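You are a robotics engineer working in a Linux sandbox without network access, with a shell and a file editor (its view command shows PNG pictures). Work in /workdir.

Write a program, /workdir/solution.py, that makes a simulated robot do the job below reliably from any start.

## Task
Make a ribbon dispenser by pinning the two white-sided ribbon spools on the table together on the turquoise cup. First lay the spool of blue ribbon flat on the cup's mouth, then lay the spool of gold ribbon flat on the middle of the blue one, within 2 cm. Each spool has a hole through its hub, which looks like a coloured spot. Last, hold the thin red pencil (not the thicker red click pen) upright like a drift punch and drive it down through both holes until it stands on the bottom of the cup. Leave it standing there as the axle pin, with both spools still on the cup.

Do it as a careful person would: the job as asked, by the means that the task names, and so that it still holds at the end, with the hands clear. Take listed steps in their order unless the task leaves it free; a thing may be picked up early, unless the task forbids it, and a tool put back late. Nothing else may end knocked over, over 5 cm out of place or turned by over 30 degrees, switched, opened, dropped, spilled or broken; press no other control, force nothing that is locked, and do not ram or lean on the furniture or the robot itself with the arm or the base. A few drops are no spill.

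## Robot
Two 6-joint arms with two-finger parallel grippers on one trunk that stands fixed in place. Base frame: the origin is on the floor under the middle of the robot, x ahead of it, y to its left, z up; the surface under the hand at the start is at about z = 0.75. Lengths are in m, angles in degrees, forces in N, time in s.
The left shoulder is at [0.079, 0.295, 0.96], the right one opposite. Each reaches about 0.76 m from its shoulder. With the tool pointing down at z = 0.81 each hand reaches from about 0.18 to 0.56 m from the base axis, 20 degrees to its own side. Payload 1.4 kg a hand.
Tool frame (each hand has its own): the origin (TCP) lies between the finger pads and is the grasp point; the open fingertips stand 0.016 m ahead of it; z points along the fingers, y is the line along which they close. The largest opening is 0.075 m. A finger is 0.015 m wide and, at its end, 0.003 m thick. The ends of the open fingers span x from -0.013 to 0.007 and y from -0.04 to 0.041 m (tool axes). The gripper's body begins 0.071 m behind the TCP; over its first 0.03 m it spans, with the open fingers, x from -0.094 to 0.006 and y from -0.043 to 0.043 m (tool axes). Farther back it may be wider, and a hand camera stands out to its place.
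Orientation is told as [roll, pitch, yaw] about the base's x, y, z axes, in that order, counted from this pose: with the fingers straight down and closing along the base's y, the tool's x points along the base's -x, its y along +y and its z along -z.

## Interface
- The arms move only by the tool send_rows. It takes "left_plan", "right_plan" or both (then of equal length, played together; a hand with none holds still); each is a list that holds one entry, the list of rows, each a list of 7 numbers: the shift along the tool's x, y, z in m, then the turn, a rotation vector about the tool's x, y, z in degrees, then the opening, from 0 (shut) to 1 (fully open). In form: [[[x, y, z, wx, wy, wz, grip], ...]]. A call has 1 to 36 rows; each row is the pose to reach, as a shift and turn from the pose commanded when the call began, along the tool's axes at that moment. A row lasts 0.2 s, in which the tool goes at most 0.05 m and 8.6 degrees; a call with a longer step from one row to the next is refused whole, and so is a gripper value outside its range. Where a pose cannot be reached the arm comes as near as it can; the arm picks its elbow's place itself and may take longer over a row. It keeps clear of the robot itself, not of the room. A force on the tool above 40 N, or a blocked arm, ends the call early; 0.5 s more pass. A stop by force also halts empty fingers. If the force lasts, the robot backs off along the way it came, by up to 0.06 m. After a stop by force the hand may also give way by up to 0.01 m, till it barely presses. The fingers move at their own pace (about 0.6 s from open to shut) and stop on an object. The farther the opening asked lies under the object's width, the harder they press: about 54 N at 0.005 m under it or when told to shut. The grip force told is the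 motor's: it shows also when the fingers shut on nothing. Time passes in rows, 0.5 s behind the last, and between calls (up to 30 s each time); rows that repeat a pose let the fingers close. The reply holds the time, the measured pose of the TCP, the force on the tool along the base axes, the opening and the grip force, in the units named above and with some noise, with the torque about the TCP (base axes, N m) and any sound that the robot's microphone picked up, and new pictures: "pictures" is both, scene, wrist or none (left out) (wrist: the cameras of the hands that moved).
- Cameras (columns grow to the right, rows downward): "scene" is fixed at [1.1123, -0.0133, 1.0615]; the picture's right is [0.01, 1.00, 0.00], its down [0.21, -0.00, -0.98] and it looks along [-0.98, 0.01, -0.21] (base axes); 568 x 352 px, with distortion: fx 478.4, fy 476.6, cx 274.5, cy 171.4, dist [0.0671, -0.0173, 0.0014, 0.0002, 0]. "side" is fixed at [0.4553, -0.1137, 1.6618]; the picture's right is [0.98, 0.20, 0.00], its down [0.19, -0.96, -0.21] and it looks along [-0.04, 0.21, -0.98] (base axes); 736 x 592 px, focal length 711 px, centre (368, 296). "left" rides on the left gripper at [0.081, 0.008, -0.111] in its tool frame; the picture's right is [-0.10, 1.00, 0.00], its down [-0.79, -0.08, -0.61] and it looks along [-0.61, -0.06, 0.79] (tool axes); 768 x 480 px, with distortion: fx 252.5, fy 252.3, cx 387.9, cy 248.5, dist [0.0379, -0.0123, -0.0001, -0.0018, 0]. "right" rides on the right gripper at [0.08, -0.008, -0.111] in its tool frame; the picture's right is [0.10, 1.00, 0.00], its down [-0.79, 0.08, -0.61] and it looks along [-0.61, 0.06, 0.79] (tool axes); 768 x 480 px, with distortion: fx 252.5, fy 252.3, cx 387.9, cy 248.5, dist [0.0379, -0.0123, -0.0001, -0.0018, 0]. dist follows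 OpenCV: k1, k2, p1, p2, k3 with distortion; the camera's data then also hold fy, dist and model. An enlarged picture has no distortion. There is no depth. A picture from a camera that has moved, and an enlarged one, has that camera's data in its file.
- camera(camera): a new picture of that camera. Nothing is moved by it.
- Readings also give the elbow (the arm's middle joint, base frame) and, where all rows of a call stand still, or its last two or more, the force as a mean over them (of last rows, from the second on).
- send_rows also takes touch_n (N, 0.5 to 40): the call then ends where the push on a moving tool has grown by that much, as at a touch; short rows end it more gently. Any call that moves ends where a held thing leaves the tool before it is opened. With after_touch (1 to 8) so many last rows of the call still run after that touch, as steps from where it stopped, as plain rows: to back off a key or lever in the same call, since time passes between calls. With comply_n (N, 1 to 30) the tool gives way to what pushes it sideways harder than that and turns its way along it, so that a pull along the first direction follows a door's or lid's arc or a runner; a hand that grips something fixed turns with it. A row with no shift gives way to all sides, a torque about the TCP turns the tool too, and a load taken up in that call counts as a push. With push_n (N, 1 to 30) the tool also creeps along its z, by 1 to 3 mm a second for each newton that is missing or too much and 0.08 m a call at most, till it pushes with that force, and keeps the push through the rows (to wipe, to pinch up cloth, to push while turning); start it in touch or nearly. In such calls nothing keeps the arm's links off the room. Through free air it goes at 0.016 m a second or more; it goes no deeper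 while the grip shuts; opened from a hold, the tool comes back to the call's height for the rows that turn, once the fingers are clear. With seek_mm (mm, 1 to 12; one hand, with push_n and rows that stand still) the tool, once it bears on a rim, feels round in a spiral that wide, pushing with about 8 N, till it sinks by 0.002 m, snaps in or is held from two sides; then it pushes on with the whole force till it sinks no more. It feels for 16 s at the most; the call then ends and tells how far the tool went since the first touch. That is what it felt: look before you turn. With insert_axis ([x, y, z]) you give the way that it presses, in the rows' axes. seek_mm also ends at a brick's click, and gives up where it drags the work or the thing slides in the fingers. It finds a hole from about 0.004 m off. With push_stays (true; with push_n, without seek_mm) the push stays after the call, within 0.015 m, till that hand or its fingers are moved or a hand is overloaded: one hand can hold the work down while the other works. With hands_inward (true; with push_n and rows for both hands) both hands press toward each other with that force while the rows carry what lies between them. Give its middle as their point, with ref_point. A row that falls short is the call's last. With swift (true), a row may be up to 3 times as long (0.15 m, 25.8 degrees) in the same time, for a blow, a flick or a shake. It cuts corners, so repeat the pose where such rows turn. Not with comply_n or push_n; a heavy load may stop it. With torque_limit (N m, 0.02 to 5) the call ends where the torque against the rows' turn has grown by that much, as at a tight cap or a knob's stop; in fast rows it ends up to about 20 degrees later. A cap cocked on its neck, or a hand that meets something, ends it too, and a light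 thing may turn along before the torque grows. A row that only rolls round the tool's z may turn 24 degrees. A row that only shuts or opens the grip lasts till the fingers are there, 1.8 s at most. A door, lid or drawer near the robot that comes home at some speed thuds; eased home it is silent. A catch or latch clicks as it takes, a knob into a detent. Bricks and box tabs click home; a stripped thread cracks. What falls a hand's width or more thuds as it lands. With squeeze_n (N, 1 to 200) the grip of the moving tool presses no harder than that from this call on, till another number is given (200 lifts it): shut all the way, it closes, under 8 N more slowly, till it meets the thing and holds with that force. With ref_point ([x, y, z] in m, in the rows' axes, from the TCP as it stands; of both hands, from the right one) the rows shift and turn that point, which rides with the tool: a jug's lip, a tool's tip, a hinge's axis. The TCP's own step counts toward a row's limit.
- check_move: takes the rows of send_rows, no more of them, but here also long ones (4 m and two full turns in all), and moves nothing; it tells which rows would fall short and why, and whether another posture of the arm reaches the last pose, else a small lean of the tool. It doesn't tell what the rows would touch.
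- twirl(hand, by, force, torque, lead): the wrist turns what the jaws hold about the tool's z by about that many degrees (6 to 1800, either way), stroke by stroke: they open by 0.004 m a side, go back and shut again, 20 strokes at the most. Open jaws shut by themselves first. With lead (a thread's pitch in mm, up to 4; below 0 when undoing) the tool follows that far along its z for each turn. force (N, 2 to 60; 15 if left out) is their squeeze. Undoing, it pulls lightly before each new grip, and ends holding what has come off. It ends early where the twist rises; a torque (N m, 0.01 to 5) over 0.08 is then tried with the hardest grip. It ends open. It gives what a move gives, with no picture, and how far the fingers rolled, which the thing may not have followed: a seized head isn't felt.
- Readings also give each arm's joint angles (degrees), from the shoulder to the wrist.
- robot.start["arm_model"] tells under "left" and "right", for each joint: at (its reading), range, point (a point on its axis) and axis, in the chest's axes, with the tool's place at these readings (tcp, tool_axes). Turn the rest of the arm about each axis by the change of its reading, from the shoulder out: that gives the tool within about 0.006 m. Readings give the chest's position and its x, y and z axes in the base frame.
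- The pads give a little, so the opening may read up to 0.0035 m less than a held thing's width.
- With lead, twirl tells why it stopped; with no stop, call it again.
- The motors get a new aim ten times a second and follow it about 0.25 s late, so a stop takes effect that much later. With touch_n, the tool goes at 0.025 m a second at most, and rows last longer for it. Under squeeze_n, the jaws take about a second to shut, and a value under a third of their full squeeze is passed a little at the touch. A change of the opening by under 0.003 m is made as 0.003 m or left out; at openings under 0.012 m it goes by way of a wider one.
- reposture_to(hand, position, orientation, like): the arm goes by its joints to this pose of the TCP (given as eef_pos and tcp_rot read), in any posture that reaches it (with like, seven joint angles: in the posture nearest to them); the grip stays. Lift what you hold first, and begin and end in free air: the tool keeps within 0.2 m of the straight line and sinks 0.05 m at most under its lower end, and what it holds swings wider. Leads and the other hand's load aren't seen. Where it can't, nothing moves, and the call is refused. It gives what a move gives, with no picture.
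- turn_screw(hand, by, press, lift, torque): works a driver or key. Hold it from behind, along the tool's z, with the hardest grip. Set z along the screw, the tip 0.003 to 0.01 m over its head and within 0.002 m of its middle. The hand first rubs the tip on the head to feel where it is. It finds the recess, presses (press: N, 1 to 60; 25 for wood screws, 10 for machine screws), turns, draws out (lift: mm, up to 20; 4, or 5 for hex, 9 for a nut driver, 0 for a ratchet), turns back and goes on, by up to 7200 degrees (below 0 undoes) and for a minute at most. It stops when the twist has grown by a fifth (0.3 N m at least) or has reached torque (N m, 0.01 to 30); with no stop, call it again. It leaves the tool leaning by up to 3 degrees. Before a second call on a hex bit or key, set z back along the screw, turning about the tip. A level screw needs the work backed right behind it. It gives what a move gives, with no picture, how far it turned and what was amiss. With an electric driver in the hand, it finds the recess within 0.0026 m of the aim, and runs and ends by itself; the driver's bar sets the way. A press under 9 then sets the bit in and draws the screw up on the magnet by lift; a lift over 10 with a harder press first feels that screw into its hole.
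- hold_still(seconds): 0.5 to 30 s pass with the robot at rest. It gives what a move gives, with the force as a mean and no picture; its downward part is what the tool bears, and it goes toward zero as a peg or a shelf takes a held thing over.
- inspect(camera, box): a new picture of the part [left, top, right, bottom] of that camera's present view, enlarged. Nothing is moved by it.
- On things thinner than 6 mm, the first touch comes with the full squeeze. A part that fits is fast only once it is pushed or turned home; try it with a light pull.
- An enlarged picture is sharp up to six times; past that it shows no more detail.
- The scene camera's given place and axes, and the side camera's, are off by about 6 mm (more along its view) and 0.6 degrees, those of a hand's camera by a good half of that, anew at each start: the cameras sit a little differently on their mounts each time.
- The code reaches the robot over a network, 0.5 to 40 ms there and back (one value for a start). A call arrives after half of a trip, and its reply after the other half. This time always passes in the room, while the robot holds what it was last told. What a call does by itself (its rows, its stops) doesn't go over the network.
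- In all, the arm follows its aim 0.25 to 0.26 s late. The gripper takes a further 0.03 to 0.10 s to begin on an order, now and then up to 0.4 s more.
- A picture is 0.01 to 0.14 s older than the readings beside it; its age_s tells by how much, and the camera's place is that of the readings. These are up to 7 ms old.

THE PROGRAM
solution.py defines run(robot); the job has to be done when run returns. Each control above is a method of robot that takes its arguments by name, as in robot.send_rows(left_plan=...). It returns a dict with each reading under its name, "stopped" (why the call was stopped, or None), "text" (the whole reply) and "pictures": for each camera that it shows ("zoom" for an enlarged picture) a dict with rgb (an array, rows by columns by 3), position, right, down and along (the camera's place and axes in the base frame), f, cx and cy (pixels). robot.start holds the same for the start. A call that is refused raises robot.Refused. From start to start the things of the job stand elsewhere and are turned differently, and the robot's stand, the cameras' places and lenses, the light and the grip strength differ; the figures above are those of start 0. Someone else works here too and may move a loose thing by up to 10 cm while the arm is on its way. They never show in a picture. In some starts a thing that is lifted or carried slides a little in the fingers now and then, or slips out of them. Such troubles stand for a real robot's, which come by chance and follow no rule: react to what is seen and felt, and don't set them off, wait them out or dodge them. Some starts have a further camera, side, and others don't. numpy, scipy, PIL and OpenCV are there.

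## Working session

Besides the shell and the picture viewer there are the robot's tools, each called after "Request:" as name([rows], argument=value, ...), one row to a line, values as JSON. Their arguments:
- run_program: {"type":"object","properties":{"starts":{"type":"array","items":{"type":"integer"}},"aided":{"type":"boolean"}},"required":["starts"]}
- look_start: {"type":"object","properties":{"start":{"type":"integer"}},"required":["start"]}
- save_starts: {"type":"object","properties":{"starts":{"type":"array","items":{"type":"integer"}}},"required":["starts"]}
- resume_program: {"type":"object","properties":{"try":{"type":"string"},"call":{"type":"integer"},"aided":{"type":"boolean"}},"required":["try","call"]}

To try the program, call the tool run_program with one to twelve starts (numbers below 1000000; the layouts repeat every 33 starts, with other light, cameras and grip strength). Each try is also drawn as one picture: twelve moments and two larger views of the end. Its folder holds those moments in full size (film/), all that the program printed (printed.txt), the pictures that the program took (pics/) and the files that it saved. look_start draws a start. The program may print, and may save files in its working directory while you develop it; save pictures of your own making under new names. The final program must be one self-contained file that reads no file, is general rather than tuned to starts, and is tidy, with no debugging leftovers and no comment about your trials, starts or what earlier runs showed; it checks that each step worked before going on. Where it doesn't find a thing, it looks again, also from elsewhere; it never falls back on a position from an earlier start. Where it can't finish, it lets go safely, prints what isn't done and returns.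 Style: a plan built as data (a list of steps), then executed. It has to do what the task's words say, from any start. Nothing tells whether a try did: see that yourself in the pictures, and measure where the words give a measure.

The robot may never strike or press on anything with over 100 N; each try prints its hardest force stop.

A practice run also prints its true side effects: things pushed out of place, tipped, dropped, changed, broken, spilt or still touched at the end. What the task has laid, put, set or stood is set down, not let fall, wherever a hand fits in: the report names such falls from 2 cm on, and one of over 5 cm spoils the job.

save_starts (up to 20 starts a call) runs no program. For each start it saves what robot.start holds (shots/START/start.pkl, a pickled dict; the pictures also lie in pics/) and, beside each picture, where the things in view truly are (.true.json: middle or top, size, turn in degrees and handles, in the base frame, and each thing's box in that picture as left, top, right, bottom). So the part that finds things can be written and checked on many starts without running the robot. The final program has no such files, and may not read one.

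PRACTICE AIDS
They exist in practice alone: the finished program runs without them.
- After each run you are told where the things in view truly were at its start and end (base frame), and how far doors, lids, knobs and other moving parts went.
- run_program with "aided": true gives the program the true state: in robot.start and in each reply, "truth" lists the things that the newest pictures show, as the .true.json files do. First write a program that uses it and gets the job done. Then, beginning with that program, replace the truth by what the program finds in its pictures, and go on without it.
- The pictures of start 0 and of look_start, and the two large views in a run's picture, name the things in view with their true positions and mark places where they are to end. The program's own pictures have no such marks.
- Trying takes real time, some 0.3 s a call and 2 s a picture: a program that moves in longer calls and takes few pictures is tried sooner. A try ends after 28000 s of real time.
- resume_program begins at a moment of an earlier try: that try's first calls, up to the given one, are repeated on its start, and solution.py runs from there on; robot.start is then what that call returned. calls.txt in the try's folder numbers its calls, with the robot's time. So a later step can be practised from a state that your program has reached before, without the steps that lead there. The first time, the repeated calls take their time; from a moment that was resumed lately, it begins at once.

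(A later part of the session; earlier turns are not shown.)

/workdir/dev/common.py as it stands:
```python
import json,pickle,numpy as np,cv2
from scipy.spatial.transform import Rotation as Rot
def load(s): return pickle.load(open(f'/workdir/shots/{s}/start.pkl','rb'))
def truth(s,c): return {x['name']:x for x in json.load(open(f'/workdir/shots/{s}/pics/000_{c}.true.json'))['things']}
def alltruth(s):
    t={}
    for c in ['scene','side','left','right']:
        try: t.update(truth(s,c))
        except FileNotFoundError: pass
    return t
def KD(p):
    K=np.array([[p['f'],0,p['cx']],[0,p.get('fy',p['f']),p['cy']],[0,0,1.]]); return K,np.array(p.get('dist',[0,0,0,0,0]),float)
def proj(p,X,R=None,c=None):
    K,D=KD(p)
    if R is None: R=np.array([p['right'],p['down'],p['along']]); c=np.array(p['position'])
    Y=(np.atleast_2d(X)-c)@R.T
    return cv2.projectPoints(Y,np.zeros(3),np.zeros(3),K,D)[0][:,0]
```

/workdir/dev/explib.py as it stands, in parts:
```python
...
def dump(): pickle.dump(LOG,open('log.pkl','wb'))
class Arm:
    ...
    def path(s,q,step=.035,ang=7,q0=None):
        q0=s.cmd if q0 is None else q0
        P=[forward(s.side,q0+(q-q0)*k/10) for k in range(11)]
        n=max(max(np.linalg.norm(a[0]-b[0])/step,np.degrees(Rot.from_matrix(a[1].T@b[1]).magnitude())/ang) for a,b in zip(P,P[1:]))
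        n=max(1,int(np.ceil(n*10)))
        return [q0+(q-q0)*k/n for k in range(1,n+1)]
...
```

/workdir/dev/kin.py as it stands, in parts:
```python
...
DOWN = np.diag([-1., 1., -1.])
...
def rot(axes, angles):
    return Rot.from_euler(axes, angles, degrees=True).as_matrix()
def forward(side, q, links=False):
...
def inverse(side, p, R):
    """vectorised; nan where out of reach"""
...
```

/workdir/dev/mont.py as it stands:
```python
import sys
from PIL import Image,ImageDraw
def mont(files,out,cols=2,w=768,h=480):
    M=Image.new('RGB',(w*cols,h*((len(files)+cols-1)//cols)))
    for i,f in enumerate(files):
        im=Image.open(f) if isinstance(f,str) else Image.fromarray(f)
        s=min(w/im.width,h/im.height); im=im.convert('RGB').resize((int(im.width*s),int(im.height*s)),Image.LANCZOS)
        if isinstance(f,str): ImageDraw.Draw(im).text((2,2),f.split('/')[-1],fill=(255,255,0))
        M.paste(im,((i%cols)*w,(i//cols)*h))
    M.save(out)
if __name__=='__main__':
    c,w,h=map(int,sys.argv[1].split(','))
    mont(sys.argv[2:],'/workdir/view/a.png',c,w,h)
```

View /workdir/view/a.png

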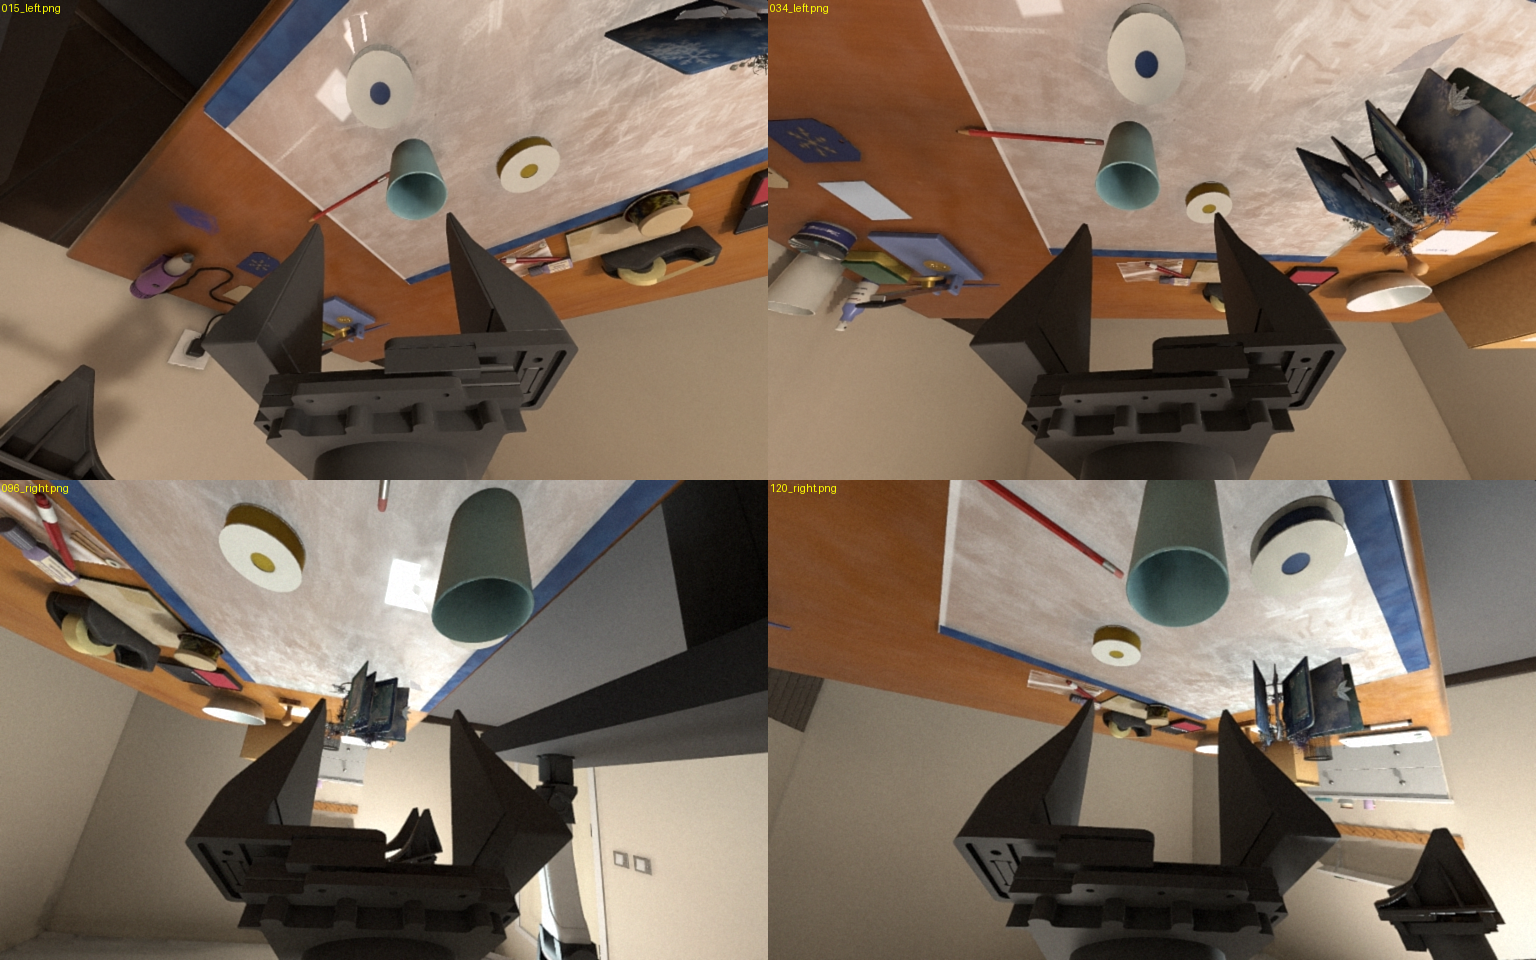

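```bash
cd /workdir/dev; cat > vis0.py <<'E'
import numpy as np, cv2
from scipy.optimize import least_squares
from scipy.ndimage import map_coordinates
from scipy.spatial.transform import Rotation as Rot
SPOOL_R, SPOOL_H, HUB_R = .036, .024, .0108
def unit(v): return v/np.linalg.norm(v,axis=-1,keepdims=True)
class View:
    def __init__(s,p):
        s.rgb=p['rgb']; s.f=np.array([p['f'],p.get('fy',p['f'])]); s.c=np.array([p['cx'],p['cy']]); s.dist=np.array(p.get('dist',[0]*5),float)
        s.origin=np.array(p['position'],float); s.R=Rot.from_matrix(np.array([p['right'],p['down'],p['along']]).T).as_matrix()
        s.lab=cv2.cvtColor(cv2.GaussianBlur(s.rgb.astype(np.float32)/255,(0,0),.7),cv2.COLOR_RGB2Lab)*np.float32([1,2,2])
    def pixels(s,X):
        Y=(X-s.origin)@s.R; x,y=Y[...,0]/Y[...,2],Y[...,1]/Y[...,2]; r=x*x+y*y;k1,k2,p1,p2,k3=s.dist
        g=1+r*(k1+r*(k2+r*k3))
        return np.stack([x*g+2*p1*x*y+p2*(r+2*x*x),y*g+p1*(r+2*y*y)+2*p2*x*y],-1)*s.f+s.c
    def rays(s,uv):
        K=np.array([[s.f[0],0,s.c[0]],[0,s.f[1],s.c[1]],[0,0,1]])
        n=cv2.undistortPoints(np.array(uv,float).reshape(-1,1,2),K,s.dist)[:,0]
        return unit(np.c_[n,np.ones(len(n))]@s.R.T)
    def sample(s,img,uv):
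        m=uv.astype(np.float32).reshape(-1,uv.shape[-2],2)
        return cv2.remap(img,m,None,cv2.INTER_LINEAR,borderMode=cv2.BORDER_REPLICATE).reshape(uv.shape[:-1]+img.shape[2:])
    def inside(s,uv,m=2): return (uv>m).all(-1)&(uv<np.array(s.rgb.shape[1::-1])-1-m).all(-1)
ANG=np.linspace(0,2*np.pi,96,endpoint=False)
def ring(c,n,r,ang=ANG):
    a=unit(np.cross(n,[0,1,0.01]));b=np.cross(n,a)
    return c+r*(np.cos(ang)[:,None]*a+np.sin(ang)[:,None]*b)
def hubs(v):
    rgb=cv2.GaussianBlur(v.rgb,(0,0),.8); dark=rgb.min(2); out=[]; F=rgb.astype(np.float32)+4
    for lev in [25,40,55,70,90,110,135,160,190]:
        for c in cv2.findContours((dark<lev).astype(np.uint8),cv2.RETR_LIST,cv2.CHAIN_APPROX_NONE)[0]:
            if not 10<len(c)<700: continue
            m=cv2.moments(c)
            if m['m00']<10: continue
            mid=np.array([m['m10'],m['m01']])/m['m00']; C=np.array([[m['mu20'],m['mu11']],[m['mu11'],m['mu02']]])/m['m00']
            w,V=np.linalg.eigh(C)
            if w[0]<=0 or m['m00']<.96*4*np.pi*np.sqrt(w.prod()): continue
            E=(np.c_[np.cos(ANG[::4]),np.sin(ANG[::4])]*(2*np.sqrt(w)+.5))@V.T
            core=np.median(v.sample(F,mid+.5*E),0); face=v.sample(F,mid+np.array([1.6,2,2.4])[:,None,None]*E).reshape(-1,3)
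            white=np.median(face,0); even=np.mean(np.abs(np.log(face/white)).max(1)<.12)
            r=np.log(core/white)
            if even<.6 or white.min()<70 or np.ptp(np.log(white))>.45: continue
            kind='blue' if r[2]-r[0]>.3 and r[0]<-.45 and r[1]-r[0]<.75*(r[2]-r[0]) else 'gold' if r[1]-r[2]>.45 and r[0]-r[1]<.3 and r[0]>-1.1 else None
            if kind: out.append((abs(np.log(lev/(.5*(core.min()+white.min())))),kind,mid,E,white))
    res=[]
    for o in sorted(out,key=lambda o:o[0]):
        if all(np.linalg.norm(o[2]-x[2])>4 for x in res): res.append(o)
    return res
def edges(v,uv,nrm,reach,inner=None):
    t=np.arange(-reach-2,reach+2.01,.5)
    P=v.sample(v.lab,uv[:,None]+t[None,:,None]*nrm[:,None])
    P=(2*P+np.roll(P,1,0)+np.roll(P,-1,0))/4 if False else P
    g=np.linalg.norm(P[:,4:]-P[:,:-4],axis=2); tt=t[2:-2]
    sc=np.log1p(g/2)
    if inner is not None:
        d=np.linalg.norm(P[:,:-4]-inner,axis=2); sc=sc/(1+(d/(6+.5*g))**2)
    peak=np.zeros_like(g,bool);peak[:,1:-1]=(g[:,1:-1]>=g[:,2:])&(g[:,1:-1]>g[:,:-2])
    sc=sc*peak*np.exp(-.5*(tt/(1.2*reach))**2); k=np.clip(sc.argmax(1),1,len(tt)-2); i=np.arange(len(k))
    a,b,c=g[i,k-1],g[i,k],g[i,k+1]
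    off=tt[k]+.25*np.clip((a-c)/np.minimum(a-2*b+c,-1e-6),-1,1)
    return off,np.minimum(sc[i,k],1.5)/1.5*v.inside(uv,reach)
def normals(uv):
    t=unit(np.roll(uv,-1,0)-np.roll(uv,1,0)); n=np.c_[t[:,1],-t[:,0]]
    return n*np.sign(np.sum(n*(uv-uv.mean(0))))
def fit(v,c,n,circles,reaches,lean=.08,white=False):
    n0=n; 
    for reach in reaches:
        uv=[v.pixels(ring(c+n*z,n,r)) for r,z in circles]; N=[normals(u) for u in uv]
        inner=np.median(v.sample(v.lab,v.pixels(ring(c,n,.027))),0) if white else None
        O=[edges(v,u,m,min(reach,3) if i else reach,inner if i==0 else None) for i,(u,m) in enumerate(zip(uv,N))]
        N=np.concatenate(N);w=np.concatenate([o[1] for o in O]);off=np.concatenate([o[0] for o in O]);E=np.concatenate(uv)+off[:,None]*N
        def pose(x): return c+x[:3]*.001,unit(n+np.r_[x[3:],0]*.02)
        def raw(x):
            cc,nn=pose(x); return np.sum((np.concatenate([v.pixels(ring(cc+nn*z,nn,r)) for r,z in circles])-E)*N,1)
        def res(x): return np.r_[raw(x)*w,(pose(x)[1]-n0)/lean*.5]
        x=least_squares(res,np.zeros(5),loss='cauchy',f_scale=max(.4,reach/6)).x; r=raw(x); c,n=pose(x)
    good=(np.abs(r)<.8)&(w>.3)
    return c,n,good[:96].mean(),E[:96][good[:96]],good
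def spools(v):
    out=[]
    for _,kind,mid,E,white in hubs(v):
        ray=v.rays(mid)[0]; ang=np.arccos(v.rays(mid+E)@ray).max(); c=v.origin+ray*HUB_R/ang
        best=max((fit(v,v.origin+(c-v.origin)*k,np.array([0,0,1.]),[(SPOOL_R,0),(HUB_R,0)],[4,3,2,2],white=True) for k in (.93,1,1.07)),key=lambda f:f[2])
        out.append((kind,)+best)
    return out
E
cat > an1.py <<'E'
from common import *
from vis0 import *
from kin import *
import sys
np.set_printoptions(precision=1,suppress=True,linewidth=160)
for s in [2,8]:
    L=pickle.load(open(f'/workdir/runs/005_start{s}/log.pkl','rb'));T=alltruth(s)
    for e in L:
        v=View(e['r']['pictures'][e['side']]); o=''
        q=inverse(e['side'],e['last'][e['side']+'_eef_pos'],rot('xyz',e['last'][e['side']+'_tcp_rot'])@DOWN)
        for kind,c,n,g,E,_ in spools(v):
            t=np.r_[T[kind+' ribbon spool']['centre'][:2],.78]
            o+=f' {kind} {g:.2f} dpos {(c-t)*1e3} drange {1e3*(np.linalg.norm(c-v.origin)-np.linalg.norm(t-v.origin)):.1f} n {np.degrees(n[:2])}'
        print(s,e['side'][0],np.round(q).astype(int),o)
E
time python3 an1.py
```

```text
2 l [-27  41  47  76  -8 -26]  gold 0.98 dpos [-12.5  10.3  -6.4] drange -0.7 n [ 1.3 -0.9] blue 1.00 dpos [-7.  -1.1 -3.3] drange 4.7 n [ 2.5 -0.3]
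2 l [-42  31  63  76   3  16]  blue 0.96 dpos [-0.7  8.2 -4.7] drange 2.8 n [ 0.6 -0.1] gold 1.00 dpos [-7.1 19.4 -3.1] drange 0.5 n [ 0.5 -1.8]
2 l [-33  19  90  54 -13 -36]  gold 0.58 dpos [-12.1  17.7  -8.7] drange -3.2 n [ 2.  -1.4] blue 1.00 dpos [-5.8  5.5 -7. ] drange 2.7 n [ 2.4 -0.1]
2 l [-31  11  98  48  -9 -19]  blue 1.00 dpos [-3.1  2.2 -8.4] drange 5.1 n [2.2 0.4] gold 1.00 dpos [ -9.5  14.6 -11.8] drange -0.4 n [ 1.7 -0.7]
2 l [-43  28  70  72  16  55]  gold 0.92 dpos [ 0.2 16.7 -2.5] drange 6.9 n [-0.3 -1.7] blue 0.89 dpos [ 5.1  6.6 -2.9] drange 4.8 n [ 0.8 -0.3]
2 l [-51  34  70  60  17  47]  gold 1.00 dpos [-3.1 15.  -0.9] drange 4.2 n [-0.1 -1.2] blue 0.83 dpos [ 2.3  3.9 -0.2] drange 1.8 n [ 0.5 -0.8]
2 l [-38  31  63  77   0   0]  gold 1.00 dpos [-7.9 19.2 -4.5] drange -0.5 n [ 0.5 -1.8] blue 0.90 dpos [-2.2  8.1 -4.3] drange 1.2 n [ 1.4 -0.8]
2 l [-20  46  45  78 -11 -46]  blue 0.99 dpos [-6.5 -3.3 -3.9] drange 7.0 n [ 3.  -0.4] gold 0.98 dpos [-11.3   7.7  -7.3] drange 0.9 n [ 1.7 -0.6]
2 l [-26   7  97  53 -22 -41]  blue 1.00 dpos [-9.7  4.2 -9.8] drange 4.8 n [ 3.2 -0.1]
2 l [-34  24  80  64 -11 -42]  blue 1.00 dpos [-6.6  7.1 -6.2] drange 1.9 n [ 2.2 -0.7] gold 0.61 dpos [-11.8  18.2  -7.3] drange -3.0 n [ 1.6 -2.2]
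2 l [-43  28  79  65  -6 -34]  blue 0.97 dpos [-4.8 10.2 -2.9] drange -1.6 n [ 1.8 -1.6]
2 l [-26  21  70  77 -15 -48]  gold 0.89 dpos [-15.1  19.2 -11.3] drange -1.7 n [ 1.7 -1.7] blue 1.00 dpos [-9.8  8.1 -8.5] drange 3.4 n [ 2.4 -0.6]
2 r [31 24 86 56 33 64]  blue 0.91 dpos [-2.7 24.   8. ] drange 10.9 n [ 0.8 -5. ] gold 0.98 dpos [-1.3 26.4 13.4] drange 13.3 n [ 0.  -5.4]
2 r [43 27 81 63 11 50]  blue 0.97 dpos [-5.5 22.2 -0.4] drange 12.8 n [ 1.5 -4.8] gold 1.00 dpos [-3.2 22.6  1.2] drange 13.0 n [ 0.7 -5.1]
2 r [ 47  22  89  44  -7 -15]  gold 1.00 dpos [-0.  20.2 -0.6] drange 9.9 n [ 0.6 -4.2] blue 0.98 dpos [-1.6 16.1 -0.1] drange 4.8 n [ 1.3 -4.1]
2 r [37 26 71 63  4 10]  gold 1.00 dpos [ 2.3 23.7  4. ] drange 13.0 n [ 0.  -5.1] blue 0.98 dpos [ 0.2 20.6  1.8] drange 8.5 n [ 0.9 -4.9]
2 r [ 46  28  74  64 -15 -46]  gold 1.00 dpos [-2.6 13.9 -1.6] drange 3.9 n [ 1.  -4.2] blue 0.86 dpos [-3.6 13.4 -1.2] drange 1.3 n [ 2.2 -4. ]
2 r [37 18 96 39 12 23]  gold 0.79 dpos [ 0.5 22.5  9.5] drange 11.2 n [ 1.  -3.1] blue 0.98 dpos [ 0.  18.5  5.3] drange 7.8 n [ 1.1 -4.5]
2 r [ 42  28  73  74  -9 -61]  gold 1.00 dpos [-3.4 11.7  0.3] drange 1.1 n [ 1.1 -4.5] blue 0.98 dpos [-5.1 12.8 -0.4] drange -0.3 n [ 2.4 -4.2]
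2 r [ 44  35  58  78 -13 -55]  blue 0.88 dpos [-4.6 13.8 -2. ] drange 1.1 n [ 2.3 -3.9] gold 1.00 dpos [-3.8 12.8 -1. ] drange 1.8 n [ 1.3 -4.4]
2 r [36 25 76 59  0  0]  blue 0.94 dpos [ 1.4 17.4  2.9] drange 6.1 n [ 1.  -4.7] gold 0.92 dpos [ 8.  25.2 -0.1] drange 19.2 n [-1.3 -5.1]
2 r [35 25 70 77 22 69]  gold 1.00 dpos [-1.4 27.8  8.1] drange 13.7 n [ 0.4 -5.7] blue 0.97 dpos [-4.  28.5  3.2] drange 13.9 n [ 0.8 -5.4]
2 r [ 42  19  82  64 -13 -39]  blue 0.99 dpos [-3.9 15.6  0.5] drange 2.2 n [ 1.8 -4.6] gold 1.00 dpos [-2.5 17.2  0.7] drange 5.2 n [ 0.6 -4.4]
2 r [45 38 57 78  9 52]  blue 0.99 dpos [-7.  24.4 -3.7] drange 14.4 n [ 1.1 -5.2] gold 1.00 dpos [-4.4 23.7 -1.1] drange 13.4 n [ 1.  -5.4]
8 l [-32  33  58  80 -13 -51]  blue 0.97 dpos [ -8.2 -10.1   6.9] drange -1.1 n [2.  2.7] gold 1.00 dpos [-7.4 -4.3 -0.4] drange -1.6 n [-0.1  4.8]
8 l [-26  43  51  76 -15 -55]  blue 0.94 dpos [-5.2 -8.8  6.8] drange 0.4 n [2.  3.7] gold 1.00 dpos [-4.1 -2.6  2.7] drange -2.4 n [-0.3  5. ]
8 l [-20  29  80  49 -25 -48]  blue 0.97 dpos [-4.7 -4.6  7.8] drange -1.5 n [1.9 4.9] gold 1.00 dpos [-3.8 -1.2  4.9] drange -4.2 n [-0.1  5. ]
8 l [-27  23  78  64 -12 -40]  blue 0.97 dpos [-7.3 -8.6  8.6] drange -2.4 n [1.7 3. ] gold 1.00 dpos [-6.4 -4.4  2. ] drange -2.8 n [-0.2  4.7]
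8 l [-39  32  67  79  -6 -61]  blue 0.94 dpos [-9.1 -8.8  4.5] drange -0.1 n [3.  1.2] gold 1.00 dpos [-8.1 -1.4 -3.9] drange -0.8 n [0.2 4.3]
8 l [-36  31  70  67 -11 -42]  gold 1.00 dpos [-8.8 -2.3 -3.3] drange -2.0 n [0.4 4.4] blue 0.98 dpos [-9.6 -7.9  4.4] drange -0.3 n [2.9 2.4]
8 l [-45  36  66  69  -6 -34]  blue 0.81 dpos [-13.   -7.1   0.7] drange 0.2 n [4.5 1.6] gold 1.00 dpos [-12.3  -0.7  -8.1] drange -2.5 n [0.8 3.9]
8 l [-32  19  79  71 -11 -42]  blue 0.91 dpos [-9.5 -9.9  7.1] drange -2.0 n [1.5 2.5] gold 1.00 dpos [-7.8 -5.2 -1.5] drange -1.3 n [0.  4.7]
8 l [-41  30  69  73  -5 -36]  gold 1.00 dpos [-11.6  -2.3  -6.6] drange -1.9 n [0.6 4.2] blue 0.93 dpos [-12.8  -8.8   2.3] drange -0.0 n [2.1 2. ]
8 l [-33   3 112  34   4   7]  blue 0.86 dpos [-11.7 -10.8   4.9] drange -4.2 n [1.8 4.3] gold 1.00 dpos [ -9.5 -10.5  -2.1] drange -3.0 n [-0.2  4.6]
8 l [-27  35  66  71 -18 -64]  gold 1.00 dpos [-3.7 -1.2  1.7] drange -2.3 n [-0.1  4.7] blue 0.93 dpos [-4.9 -7.9  6.5] drange 0.1 n [2.  3.7]
8 l [-35  21  72  71  -7 -26]  blue 0.90 dpos [-12.3 -11.9   4.2] drange -0.7 n [2.3 3.5] gold 1.00 dpos [-11.3  -7.2  -3.4] drange -2.1 n [0.2 4.4]
8 r [32 17 98 38 12 23]  gold 1.00 dpos [ -1.5 -15.7 -24.1] drange 5.0 n [2.2 2.9] blue 0.88 dpos [ -2.8 -16.5 -11.6] drange -3.9 n [2.9 2.8]
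8 r [39 29 70 66  4 15]  gold 1.00 dpos [ -1.6 -19.7 -17.5] drange 4.0 n [1.4 3.6] blue 0.92 dpos [ -3.  -21.   -8.2] drange -4.5 n [2.3 3.3]
8 r [22 40 62 66 34 69]  gold 1.00 dpos [ -8.4 -10.7 -18.1] drange 1.8 n [3.2 2.1]
8 r [ 40   5 112  29  -6  -9]  gold 1.00 dpos [  5.  -20.4 -25.9] drange 10.0 n [1.3 3.5] blue 0.84 dpos [  3.8 -17.9 -18.8] drange 4.2 n [2.  2.8]
8 r [28 36 65 68 26 65]  gold 1.00 dpos [ -8.9 -12.3 -17.9] drange 1.7 n [2.8 2.6]
8 r [38 19 82 61  4 12]  gold 1.00 dpos [ -2.2 -20.6 -21.6] drange 4.8 n [1.5 3.4] blue 0.86 dpos [ -3.  -19.9 -14.9] drange 0.4 n [1.9 1.8]
8 r [ 33  14 104  29   2   3]  gold 1.00 dpos [  0.8 -17.  -24. ] drange 6.2 n [2.1 3.2] blue 0.89 dpos [  0.5 -14.4 -14.9] drange 0.8 n [2.7 2.3]
8 r [27 47 42 76  7 23]  gold 1.00 dpos [ -6.2 -13.5 -17.1] drange 2.7 n [2.4 2.4]
8 r [ 29   9 114  17  19  21]  gold 1.00 dpos [ -0.4 -11.5 -28.1] drange 7.7 n [2.5 2.6] blue 0.85 dpos [ -2.1 -12.5 -14.2] drange -1.1 n [2.8 2.6]
8 r [30 26 66 66 23 45]  gold 1.00 dpos [-10.1 -17.5 -21.1] drange 2.5 n [2.4 2.7]
8 r [20 53 38 68 33 57]  gold 1.00 dpos [ -6.   -8.5 -14. ] drange 2.2 n [3.2 1.9]
8 r [35 28 76 67 14 58]  gold 1.00 dpos [ -5.8 -15.5 -19.6] drange 2.7 n [2.2 3.1]
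real	0m22.962s
user	0m22.485s
sys	0m0.731s
```

```bash
cd /workdir/dev; cat > an2.py <<'E'
from common import *
from vis0 import *
from kin import *
import os
np.set_printoptions(precision=2,suppress=True,linewidth=160)
if not os.path.exists('/tmp/obs.pkl'):
  OB={}
  for s in [2,8]:
    L=pickle.load(open(f'/workdir/runs/005_start{s}/log.pkl','rb'));T=alltruth(s)
    for e in L:
        v=View(e['r']['pictures'][e['side']]); p=np.array(e['last'][e['side']+'_eef_pos']);R=rot('xyz',e['last'][e['side']+'_tcp_rot'])@DOWN
        q=inverse(e['side'],p,R)
        for kind,c,n,g,E,_ in spools(v):
            if g>.8: OB.setdefault((s,e['side']),[]).append((q,R.T@(c-p),R.T@n,kind,np.r_[T[kind+' ribbon spool']['centre'][:2],.78],R.T@(v.origin-p),R.T@v.R))
  pickle.dump(OB,open('/tmp/obs.pkl','wb'))
OB=pickle.load(open('/tmp/obs.pkl','rb'))
for (s,side),obs in OB.items():
    print(s,side,np.mean([o[5] for o in obs],0)*1e3,np.std([o[5] for o in obs],0)*1e3)
    def model(x,o):
        p,R=forward(side,o[0]+x[:6]);C=rot('xyz',x[9:12]);cam=o[5]
        return R.T@(o[4]-p)-(cam+x[6:9]*1e-3+C@(o[1]-cam)+0), R@C@o[2]
    def res(x):
        r=[]
        for o in obs:
            d=model(x,o)[0]*1e3;ray=unit(o[1]-o[5]); r+=list(d-.8*ray*(d@ray))
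        return np.r_[r,x[:6]/4,x[6:9]/3.5,x[9:12]/.35]
    x=least_squares(res,np.zeros(12)).x;print(' dq',x[:6],'cam',x[6:9],x[9:])
    D=np.array([model(x,o)[0]*1e3 for o in obs]);rays=np.array([unit(o[1]-o[5]) for o in obs]);al=(D*rays).sum(1);lat=np.linalg.norm(D-al[:,None]*rays,axis=1)
    print(' lateral rms',np.sqrt((lat**2).mean()),'max',lat.max())
    for k in ['blue','gold']:
        m=np.array([o[3]==k for o in obs]);N=np.degrees([model(x,o)[1][:2] for o in obs])[m];print('  ',k,'range',al[m].mean(),al[m].std(),'normal',N.mean(0),N.std(0))
E
python3 an2.py
```

```text
2 left [  81.02    8.38 -110.59] [0.31 0.33 0.23]
 dq [ 0.36 -0.18  0.39 -1.67 -2.34 -3.47] cam [ 4.16 -0.18 -4.91] [-0.59 -0.39  0.04]
 lateral rms 0.8783843322839628 max 1.7390985756328483
   blue range -0.5303732021218776 1.653162425547679 normal [0.6  1.53] [0.33 0.68]
   gold range -1.7291235280618455 0.5434939451285531 normal [-0.28  0.48] [0.26 0.82]
2 right [  80.84   -8.25 -111.08] [0.41 0.53 0.23]
 dq [ 0.42  0.65 -0.26  0.83 -3.64  0.19] cam [ 2.92  1.06 -7.41] [-0.59  0.09 -0.05]
 lateral rms 1.098408146796198 max 2.736036759538688
   blue range -0.10826268809191793 1.1385387959634625 normal [ 0.36 -1.36] [0.25 0.23]
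   gold range -2.790144419264045 2.993535865379418 normal [-0.61 -1.62] [0.49 0.2 ]
8 left [  81.18    6.86 -110.21] [0.33 0.28 0.2 ]
 dq [-1.56 -0.47 -0.19  0.75  3.89 -0.59] cam [-1.67  3.82  7.89] [ 0.3  -0.2  -0.06]
 lateral rms 1.099234939766563 max 2.2789243323255017
   blue range 0.7710396558213569 0.7968929107995661 normal [ 0.43 -0.04] [0.6  0.96]
   gold range 0.14266967920064397 0.7540619762752646 normal [-1.73  1.62] [0.19 0.12]
8 right [  80.05   -9.03 -110.87] [0.34 0.22 0.33]
 dq [ 0.03  0.28 -1.39 -1.31  1.55  0.26] cam [ 4.16  5.81 -7.48] [ 0.38 -0.16 -0.14]
 lateral rms 1.689963453937121 max 3.6040075747576164
   blue range 2.5979078512279594 3.5343094929824623 normal [0.74 0.37] [0.21 0.45]
   gold range -0.8093823632704481 3.251024516999866 normal [0.41 0.47] [0.36 0.57]
```

```bash
cd /workdir/dev; cat > an3.py <<'E'
from common import *
from vis0 import *
from kin import *
from mont import mont
np.set_printoptions(precision=1,suppress=True,linewidth=160)
def tips(v,p,R,rgb):
    K=4;out=[];crops=[]
    for sy in (-1,1):
        u=np.round(v.pixels(p+R@[.005,sy*.039,.0155])).astype(int)
        crop=cv2.resize(rgb[u[1]-32:u[1]+56,u[0]-44:u[0]+44],None,fx=K,fy=K,interpolation=cv2.INTER_CUBIC)
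        g=cv2.GaussianBlur(crop.max(2).astype(np.float32),(0,0),1.5)
        lo,hi=np.percentile(g[-80:],25),np.percentile(g[:160],60)
        m=cv2.morphologyEx((g<(lo+hi)/2).astype(np.uint8),cv2.MORPH_OPEN,np.ones((5,5)))
        n,lab,stt,_=cv2.connectedComponentsWithStats(m);m=lab==1+stt[1:,4].argmax()
        ys,xs=np.nonzero(m);top=ys.min();x=xs[(ys>=top+4)&(ys<top+12)].mean()
        cv2.circle(crop,(int(x),int(top)),3,(255,0,0),-1);crops.append(crop)
        out.append(u+[-44,-32]+(np.array([x+.5,top])/K-.5))
    return np.array(out),crops
if __name__=='__main__':
  A=[];C=[]
  for s in range(20):
    st=load(s)
    for side in ['left','right']:
        v=View(st['pictures'][side]);p=np.array(st[side+'_eef_pos']);R=rot('xyz',st[side+'_tcp_rot'])@DOWN
        uv,crops=tips(v,p,R,v.rgb);C+=crops;d=v.rays(uv)@R;cam=R.T@(v.origin-p)
        k=np.linalg.lstsq(np.c_[-d[0],d[1]],[0,.078,0],rcond=None)[0];mid=cam+(k[0]*d[0]+k[1]*d[1])/2
        A.append(np.r_[mid*1e3,(k[1]*d[1]-k[0]*d[0]-[0,.078,0])*1e3,cam*1e3]);print(s,side,A[-1])
  A=np.array(A);print(np.median(A[0::2],0),np.median(A[1::2],0))
  mont(C[:32],'/workdir/view/a.png',8,200,200)
E
python3 an3.py
```

```text
0 left [  20.7    5.8    4.8   12.1   -2.4    6.1   79.5    8.3 -110.3]
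0 right [   8.7   -0.6   13.8    0.1   -0.     0.1   81.2   -8.7 -110.9]
1 left [   5.7   -0.4   15.6   -0.2   -0.    -0.1   81.     7.9 -110.3]
1 right [   6.8   -0.6   14.2    0.1   -0.     0.    79.7   -8.1 -111. ]
2 left [   5.1   -2.3   16.9   -0.3   -0.    -0.2   80.2    8.5 -110.7]
2 right [   2.3   -3.6   19.3    0.1   -0.     0.1   80.5   -8.6 -110.6]
3 left [  18.6    8.6   -2.4    5.1   -0.4    2.9   80.4    8.5 -110.2]
3 right [  24.7    6.5   -9.7    5.5   -0.5    3.1   80.5   -8.8 -110.7]
4 left [  10.4   -1.3   11.1   -0.1   -0.    -0.1   81.3    8.1 -110. ]
4 right [   4.5   -2.6   13.    -0.3   -0.    -0.2   79.5   -8.2 -111.1]
5 left [   6.1   -4.5   12.7    0.3   -0.     0.2   81.5    7.4 -110.2]
5 right [   4.2    0.7   12.    -0.2   -0.    -0.1   79.5   -7.2 -111.3]
6 left [   7.7   -1.2   21.8    0.1   -0.     0.1   81.7    7.9 -110.1]
6 right [   7.5   -4.2   22.4    5.5   -0.5    3.    79.3   -7.4 -110.8]
7 left [  11.8    5.9    8.9    0.9   -0.     0.5   80.6    8.7 -110.2]
7 right [   9.6   -4.5   11.9   -0.1   -0.    -0.    80.    -8.8 -111. ]
8 left [  12.1    1.    11.1   -0.1   -0.    -0.    81.8    8.1 -110.2]
8 right [  -4.3   -6.5   40.6   15.1   -4.1    8.4   79.3   -8.1 -110.9]
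9 left [   5.8    0.6   13.5    0.4   -0.     0.2   79.5    7.5 -110.1]
9 right [  -8.6   -5.9   42.     5.9   -0.6    3.5   81.3   -7.8 -110.9]
10 left [  11.8    4.     6.3    0.1   -0.     0.1   79.7    8.6 -110.2]
10 right [   7.8   -4.8   15.9    0.    -0.     0.    81.2   -8.7 -111.1]
11 left [   0.7   -0.3   22.    -0.    -0.    -0.    79.2    7.4 -109.7]
11 right [   4.2   -0.2   20.    -0.1   -0.    -0.1   81.6   -8.  -111.2]
12 left [  28.7    7.6  -11.9   11.    -2.     5.8   80.7    6.9 -110.2]
12 right [   5.5   -1.3   15.7   -0.    -0.    -0.    79.6   -7.  -110.9]
13 left [  11.7   -1.7    9.7    0.    -0.     0.    80.8    9.  -109.7]
13 right [   1.     1.9   16.1   -0.3   -0.    -0.2   80.1   -9.1 -110.8]
14 left [  22.3    6.9   -9.3    2.3   -0.1    1.3   81.1    7.5 -110.2]
14 right [   8.8    2.1   11.6   -0.    -0.    -0.    79.7   -7.3 -111. ]
15 left [  10.2    0.5   10.8   -0.3   -0.    -0.2   80.5    8.6 -110.3]
15 right [   5.2    2.    15.2   -0.    -0.    -0.    80.7   -8.9 -110.6]
16 left [  14.2   -1.4    7.   -10.2   -1.8   -5.9   80.     6.9 -110.2]
16 right [   7.1   -0.5   12.3   -0.4   -0.    -0.2   80.8   -7.1 -111.2]
17 left [  -1.4   -8.3   39.4    7.8   -1.     4.2   81.     7.1 -110.3]
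17 right [   3.5   -0.6   24.4    4.4   -0.3    2.5   79.2   -7.1 -111.1]
18 left [   2.8   -0.8   15.8    0.1   -0.     0.1   80.1    7.  -110.2]
18 right [   2.    -0.6   12.6   -0.7   -0.    -0.4   80.5   -7.2 -111.1]
19 left [  12.2    0.1   17.4    0.1   -0.     0.1   80.9    7.1 -109.4]
19 right [   6.2    1.9   11.3    0.2   -0.     0.1   81.1   -6.8 -110.8]
[  11.1   -0.1   11.1    0.1   -0.     0.1   80.7    7.9 -110.2] [   5.3   -0.6   14.7   -0.    -0.    -0.    80.3   -8.  -111. ]
```

View /workdir/view/a.png

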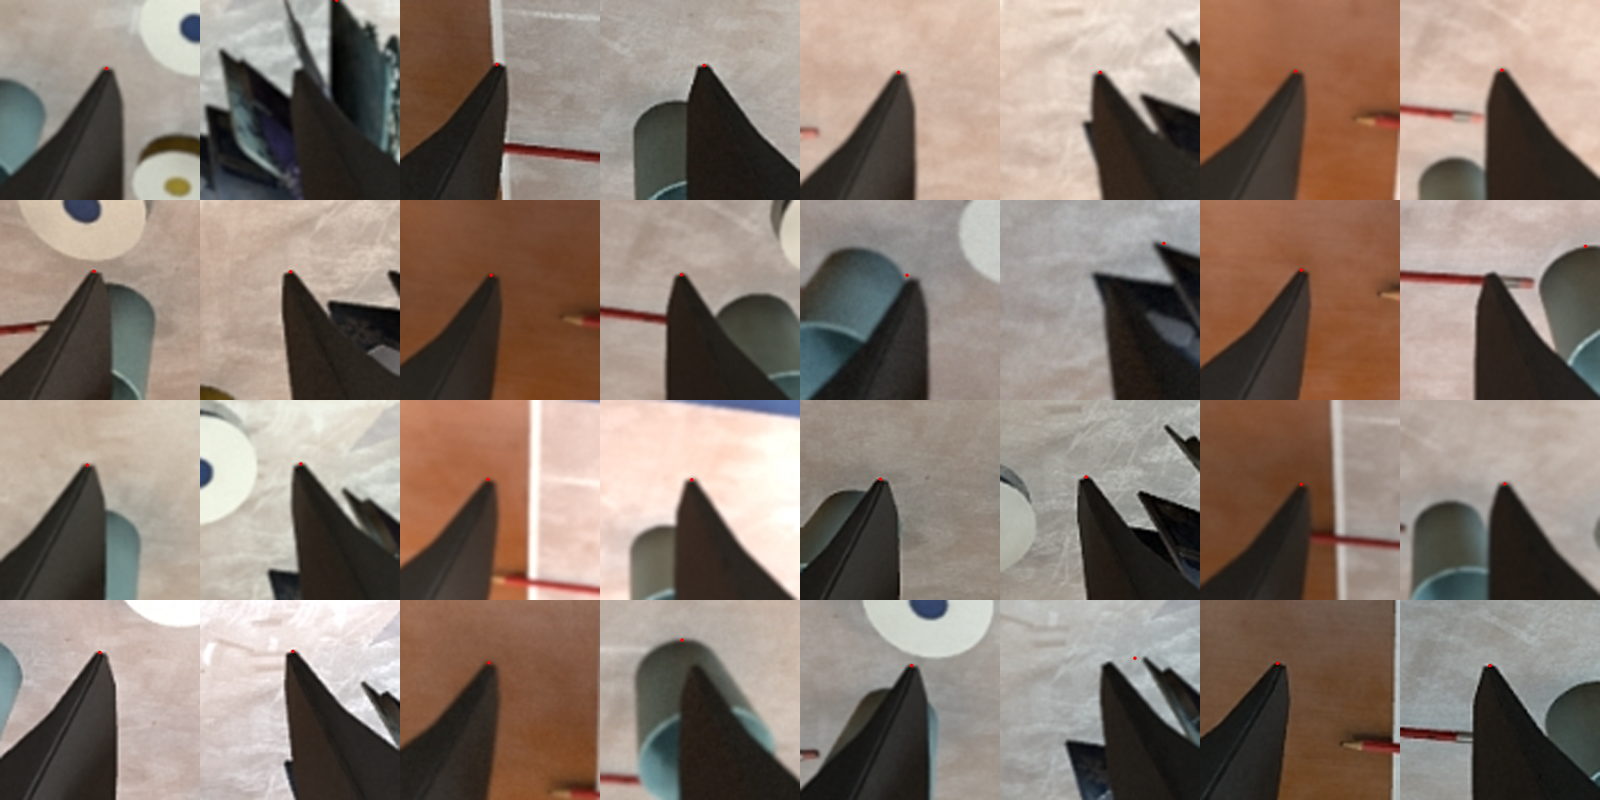

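```bash
cd /workdir/dev; cat > an4.py <<'E'
from an3 import *
inner=[];outer=[]
for s in range(20):
    st=load(s)
    for side in ['left','right']:
        v=View(st['pictures'][side]);p=np.array(st[side+'_eef_pos']);R=rot('xyz',st[side+'_tcp_rot'])@DOWN
        uv,crops=tips(v,p,R,v.rgb);d=v.rays(uv)@R
        k=np.linalg.lstsq(np.c_[-d[0],d[1]],[0,.078,0],rcond=None)[0]
        if np.linalg.norm(k[1]*d[1]-k[0]*d[0]-[0,.078,0])>.0004: continue
        cam=np.array([.006,0,.0152])-(k[0]*d[0]+k[1]*d[1])/2
        g=cv2.GaussianBlur(v.rgb.max(2).astype(np.float32),(0,0),.5)
        for sy,t in zip((-1,1),uv):
          for way in (-1,1):
            x=t[0]
            for row in range(int(t[1])+3,int(t[1])+112):
                xs=np.arange(int(x)-5,int(x)+6); gr=way*(g[row,xs+1]-g[row,xs-1]); i=np.clip(gr.argmax(),1,9)
                if gr[i]<25: break
                x=xs[i]+.5*(gr[i-1]-gr[i+1])/(gr[i-1]-2*gr[i]+gr[i+1]-1e-6)
                r=v.rays([x,row])[0]@R
                if way==sy: P=cam+r*(.006-cam[0])/r[0]; outer.append([P[2],abs(P[1]),sy,side=='left'])
                else: P=cam+r*(sy*.0375-cam[1])/r[1]; inner.append([P[2],P[0],sy,side=='left',row-t[1]])
inner=np.array(inner);outer=np.array(outer)
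for z in np.arange(.014,-.062,-.004):
    print(round(z*1e3),[round(1e3*np.median(outer[(abs(outer[:,0]-z)<.001)&(outer[:,2]==sy)&(outer[:,3]==l),1]),2) for sy in (-1,1) for l in (0,1)])
for r in [3,5,7,9,11,14,17,20,25,30,40,50,60,70,80,90,100]:
    print(r,[1e3*np.median(inner[(abs(inner[:,4]-r)<1)&(inner[:,2]==sy)&(inner[:,3]==l),:2],0)[::-1] for sy in (-1,1) for l in (0,1)])
E
python3 an4.py 2>/dev/null | sed 's/np.float64//g;s/array//g'
```

```text
14 [(nan), (40.45), (nan), (nan)]
10 [(40.58), (41.0), (41.0), (40.65)]
6 [(41.27), (41.68), (41.71), (41.36)]
2 [(41.99), (42.39), (42.45), (42.04)]
-2 [(42.74), (43.07), (43.13), (42.87)]
-6 [(43.41), (43.78), (43.85), (43.5)]
-10 [(44.11), (44.58), (44.6), (44.16)]
-14 [(45.33), (45.89), (46.0), (45.51)]
-18 [(46.98), (47.68), (47.62), (47.22)]
-22 [(48.64), (49.23), (49.25), (49.11)]
-26 [(50.3), (50.89), (50.99), (50.65)]
-30 [(52.0), (52.68), (52.6), (52.3)]
-34 [(53.62), (54.41), (54.25), (54.92)]
-38 [(55.39), (56.02), (55.89), (55.63)]
-42 [(57.13), (57.67), (57.58), (57.49)]
-46 [(58.7), (59.3), (59.19), (59.27)]
-50 [(59.97), (60.95), (60.92), (60.32)]
-54 [(60.35), (62.35), (62.23), (60.39)]
-58 [(60.38), (62.37), (62.25), (nan)]
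3 [([ 3.8, 16.1]), ([ 3.7, 15.4]), ([ 3.6, 15.3]), ([ 3.7, 16.1])]
5 [([ 2.1, 16.5]), ([ 2.3, 15.4]), ([ 2.3, 15.3]), ([ 2.3, 16.4])]
7 [([ 0.5, 16.9]), ([ 0.9, 15.4]), ([ 0.8, 15.2]), ([ 0.9, 16.5])]
9 [([-0.9, 17. ]), ([-0.6, 15.6]), ([-0.6, 15.2]), ([-0.7, 16.6])]
11 [([-2.3, 17. ]), ([-2. , 15.5]), ([-2.1, 15.2]), ([-2. , 16.5])]
14 [([-4.3, 17. ]), ([-4.1, 15.4]), ([-4.2, 15. ]), ([-3.9, 16.3])]
17 [([-6.3, 16.6]), ([-5.8, 14.5]), ([-5.8, 14.1]), ([-5.8, 15.9])]
20 [([-7.6, 15.4]), ([-7. , 13.2]), ([-7. , 12.7]), ([-7.1, 15. ])]
25 [([-9.6, 13.3]), ([-9.2, 10.9]), ([-9.1, 10.5]), ([-9.2, 12.8])]
30 [([-11.6,  11. ]), ([-11.2,   8.7]), ([-11.1,   8.1]), ([-11.2,  10.7])]
40 [([-15.6,   6.4]), ([-15.5,   4.2]), ([-15.3,   3.7]), ([-15.1,   6. ])]
50 [([-19.4,   2. ]), ([-19.4,  -0.4]), ([-19. ,  -1.2]), ([-19.1,   1.9])]
60 [([-22.4,  -3.3]), ([-22.8,  -5.3]), ([-22.1,  -6.2]), ([-22. ,  -3.7])]
70 [([-25.5,  -8.2]), ([-25.9, -10.9]), ([-25.2, -11.1]), ([-25. ,  -8.4])]
80 [([-28.5, -13.1]), ([-28.3, -15.7]), ([-28.4, -15.9]), ([-27.9, -13.4])]
90 [([-31.2, -17.8]), ([-31.3, -20.4]), ([-31.4, -20.4]), ([-30.5, -19. ])]
100 [([-33.8, -22.3]), ([-34.4, -24.8]), ([-34.4, -24.9]), ([-33.3, -23.9])]
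```

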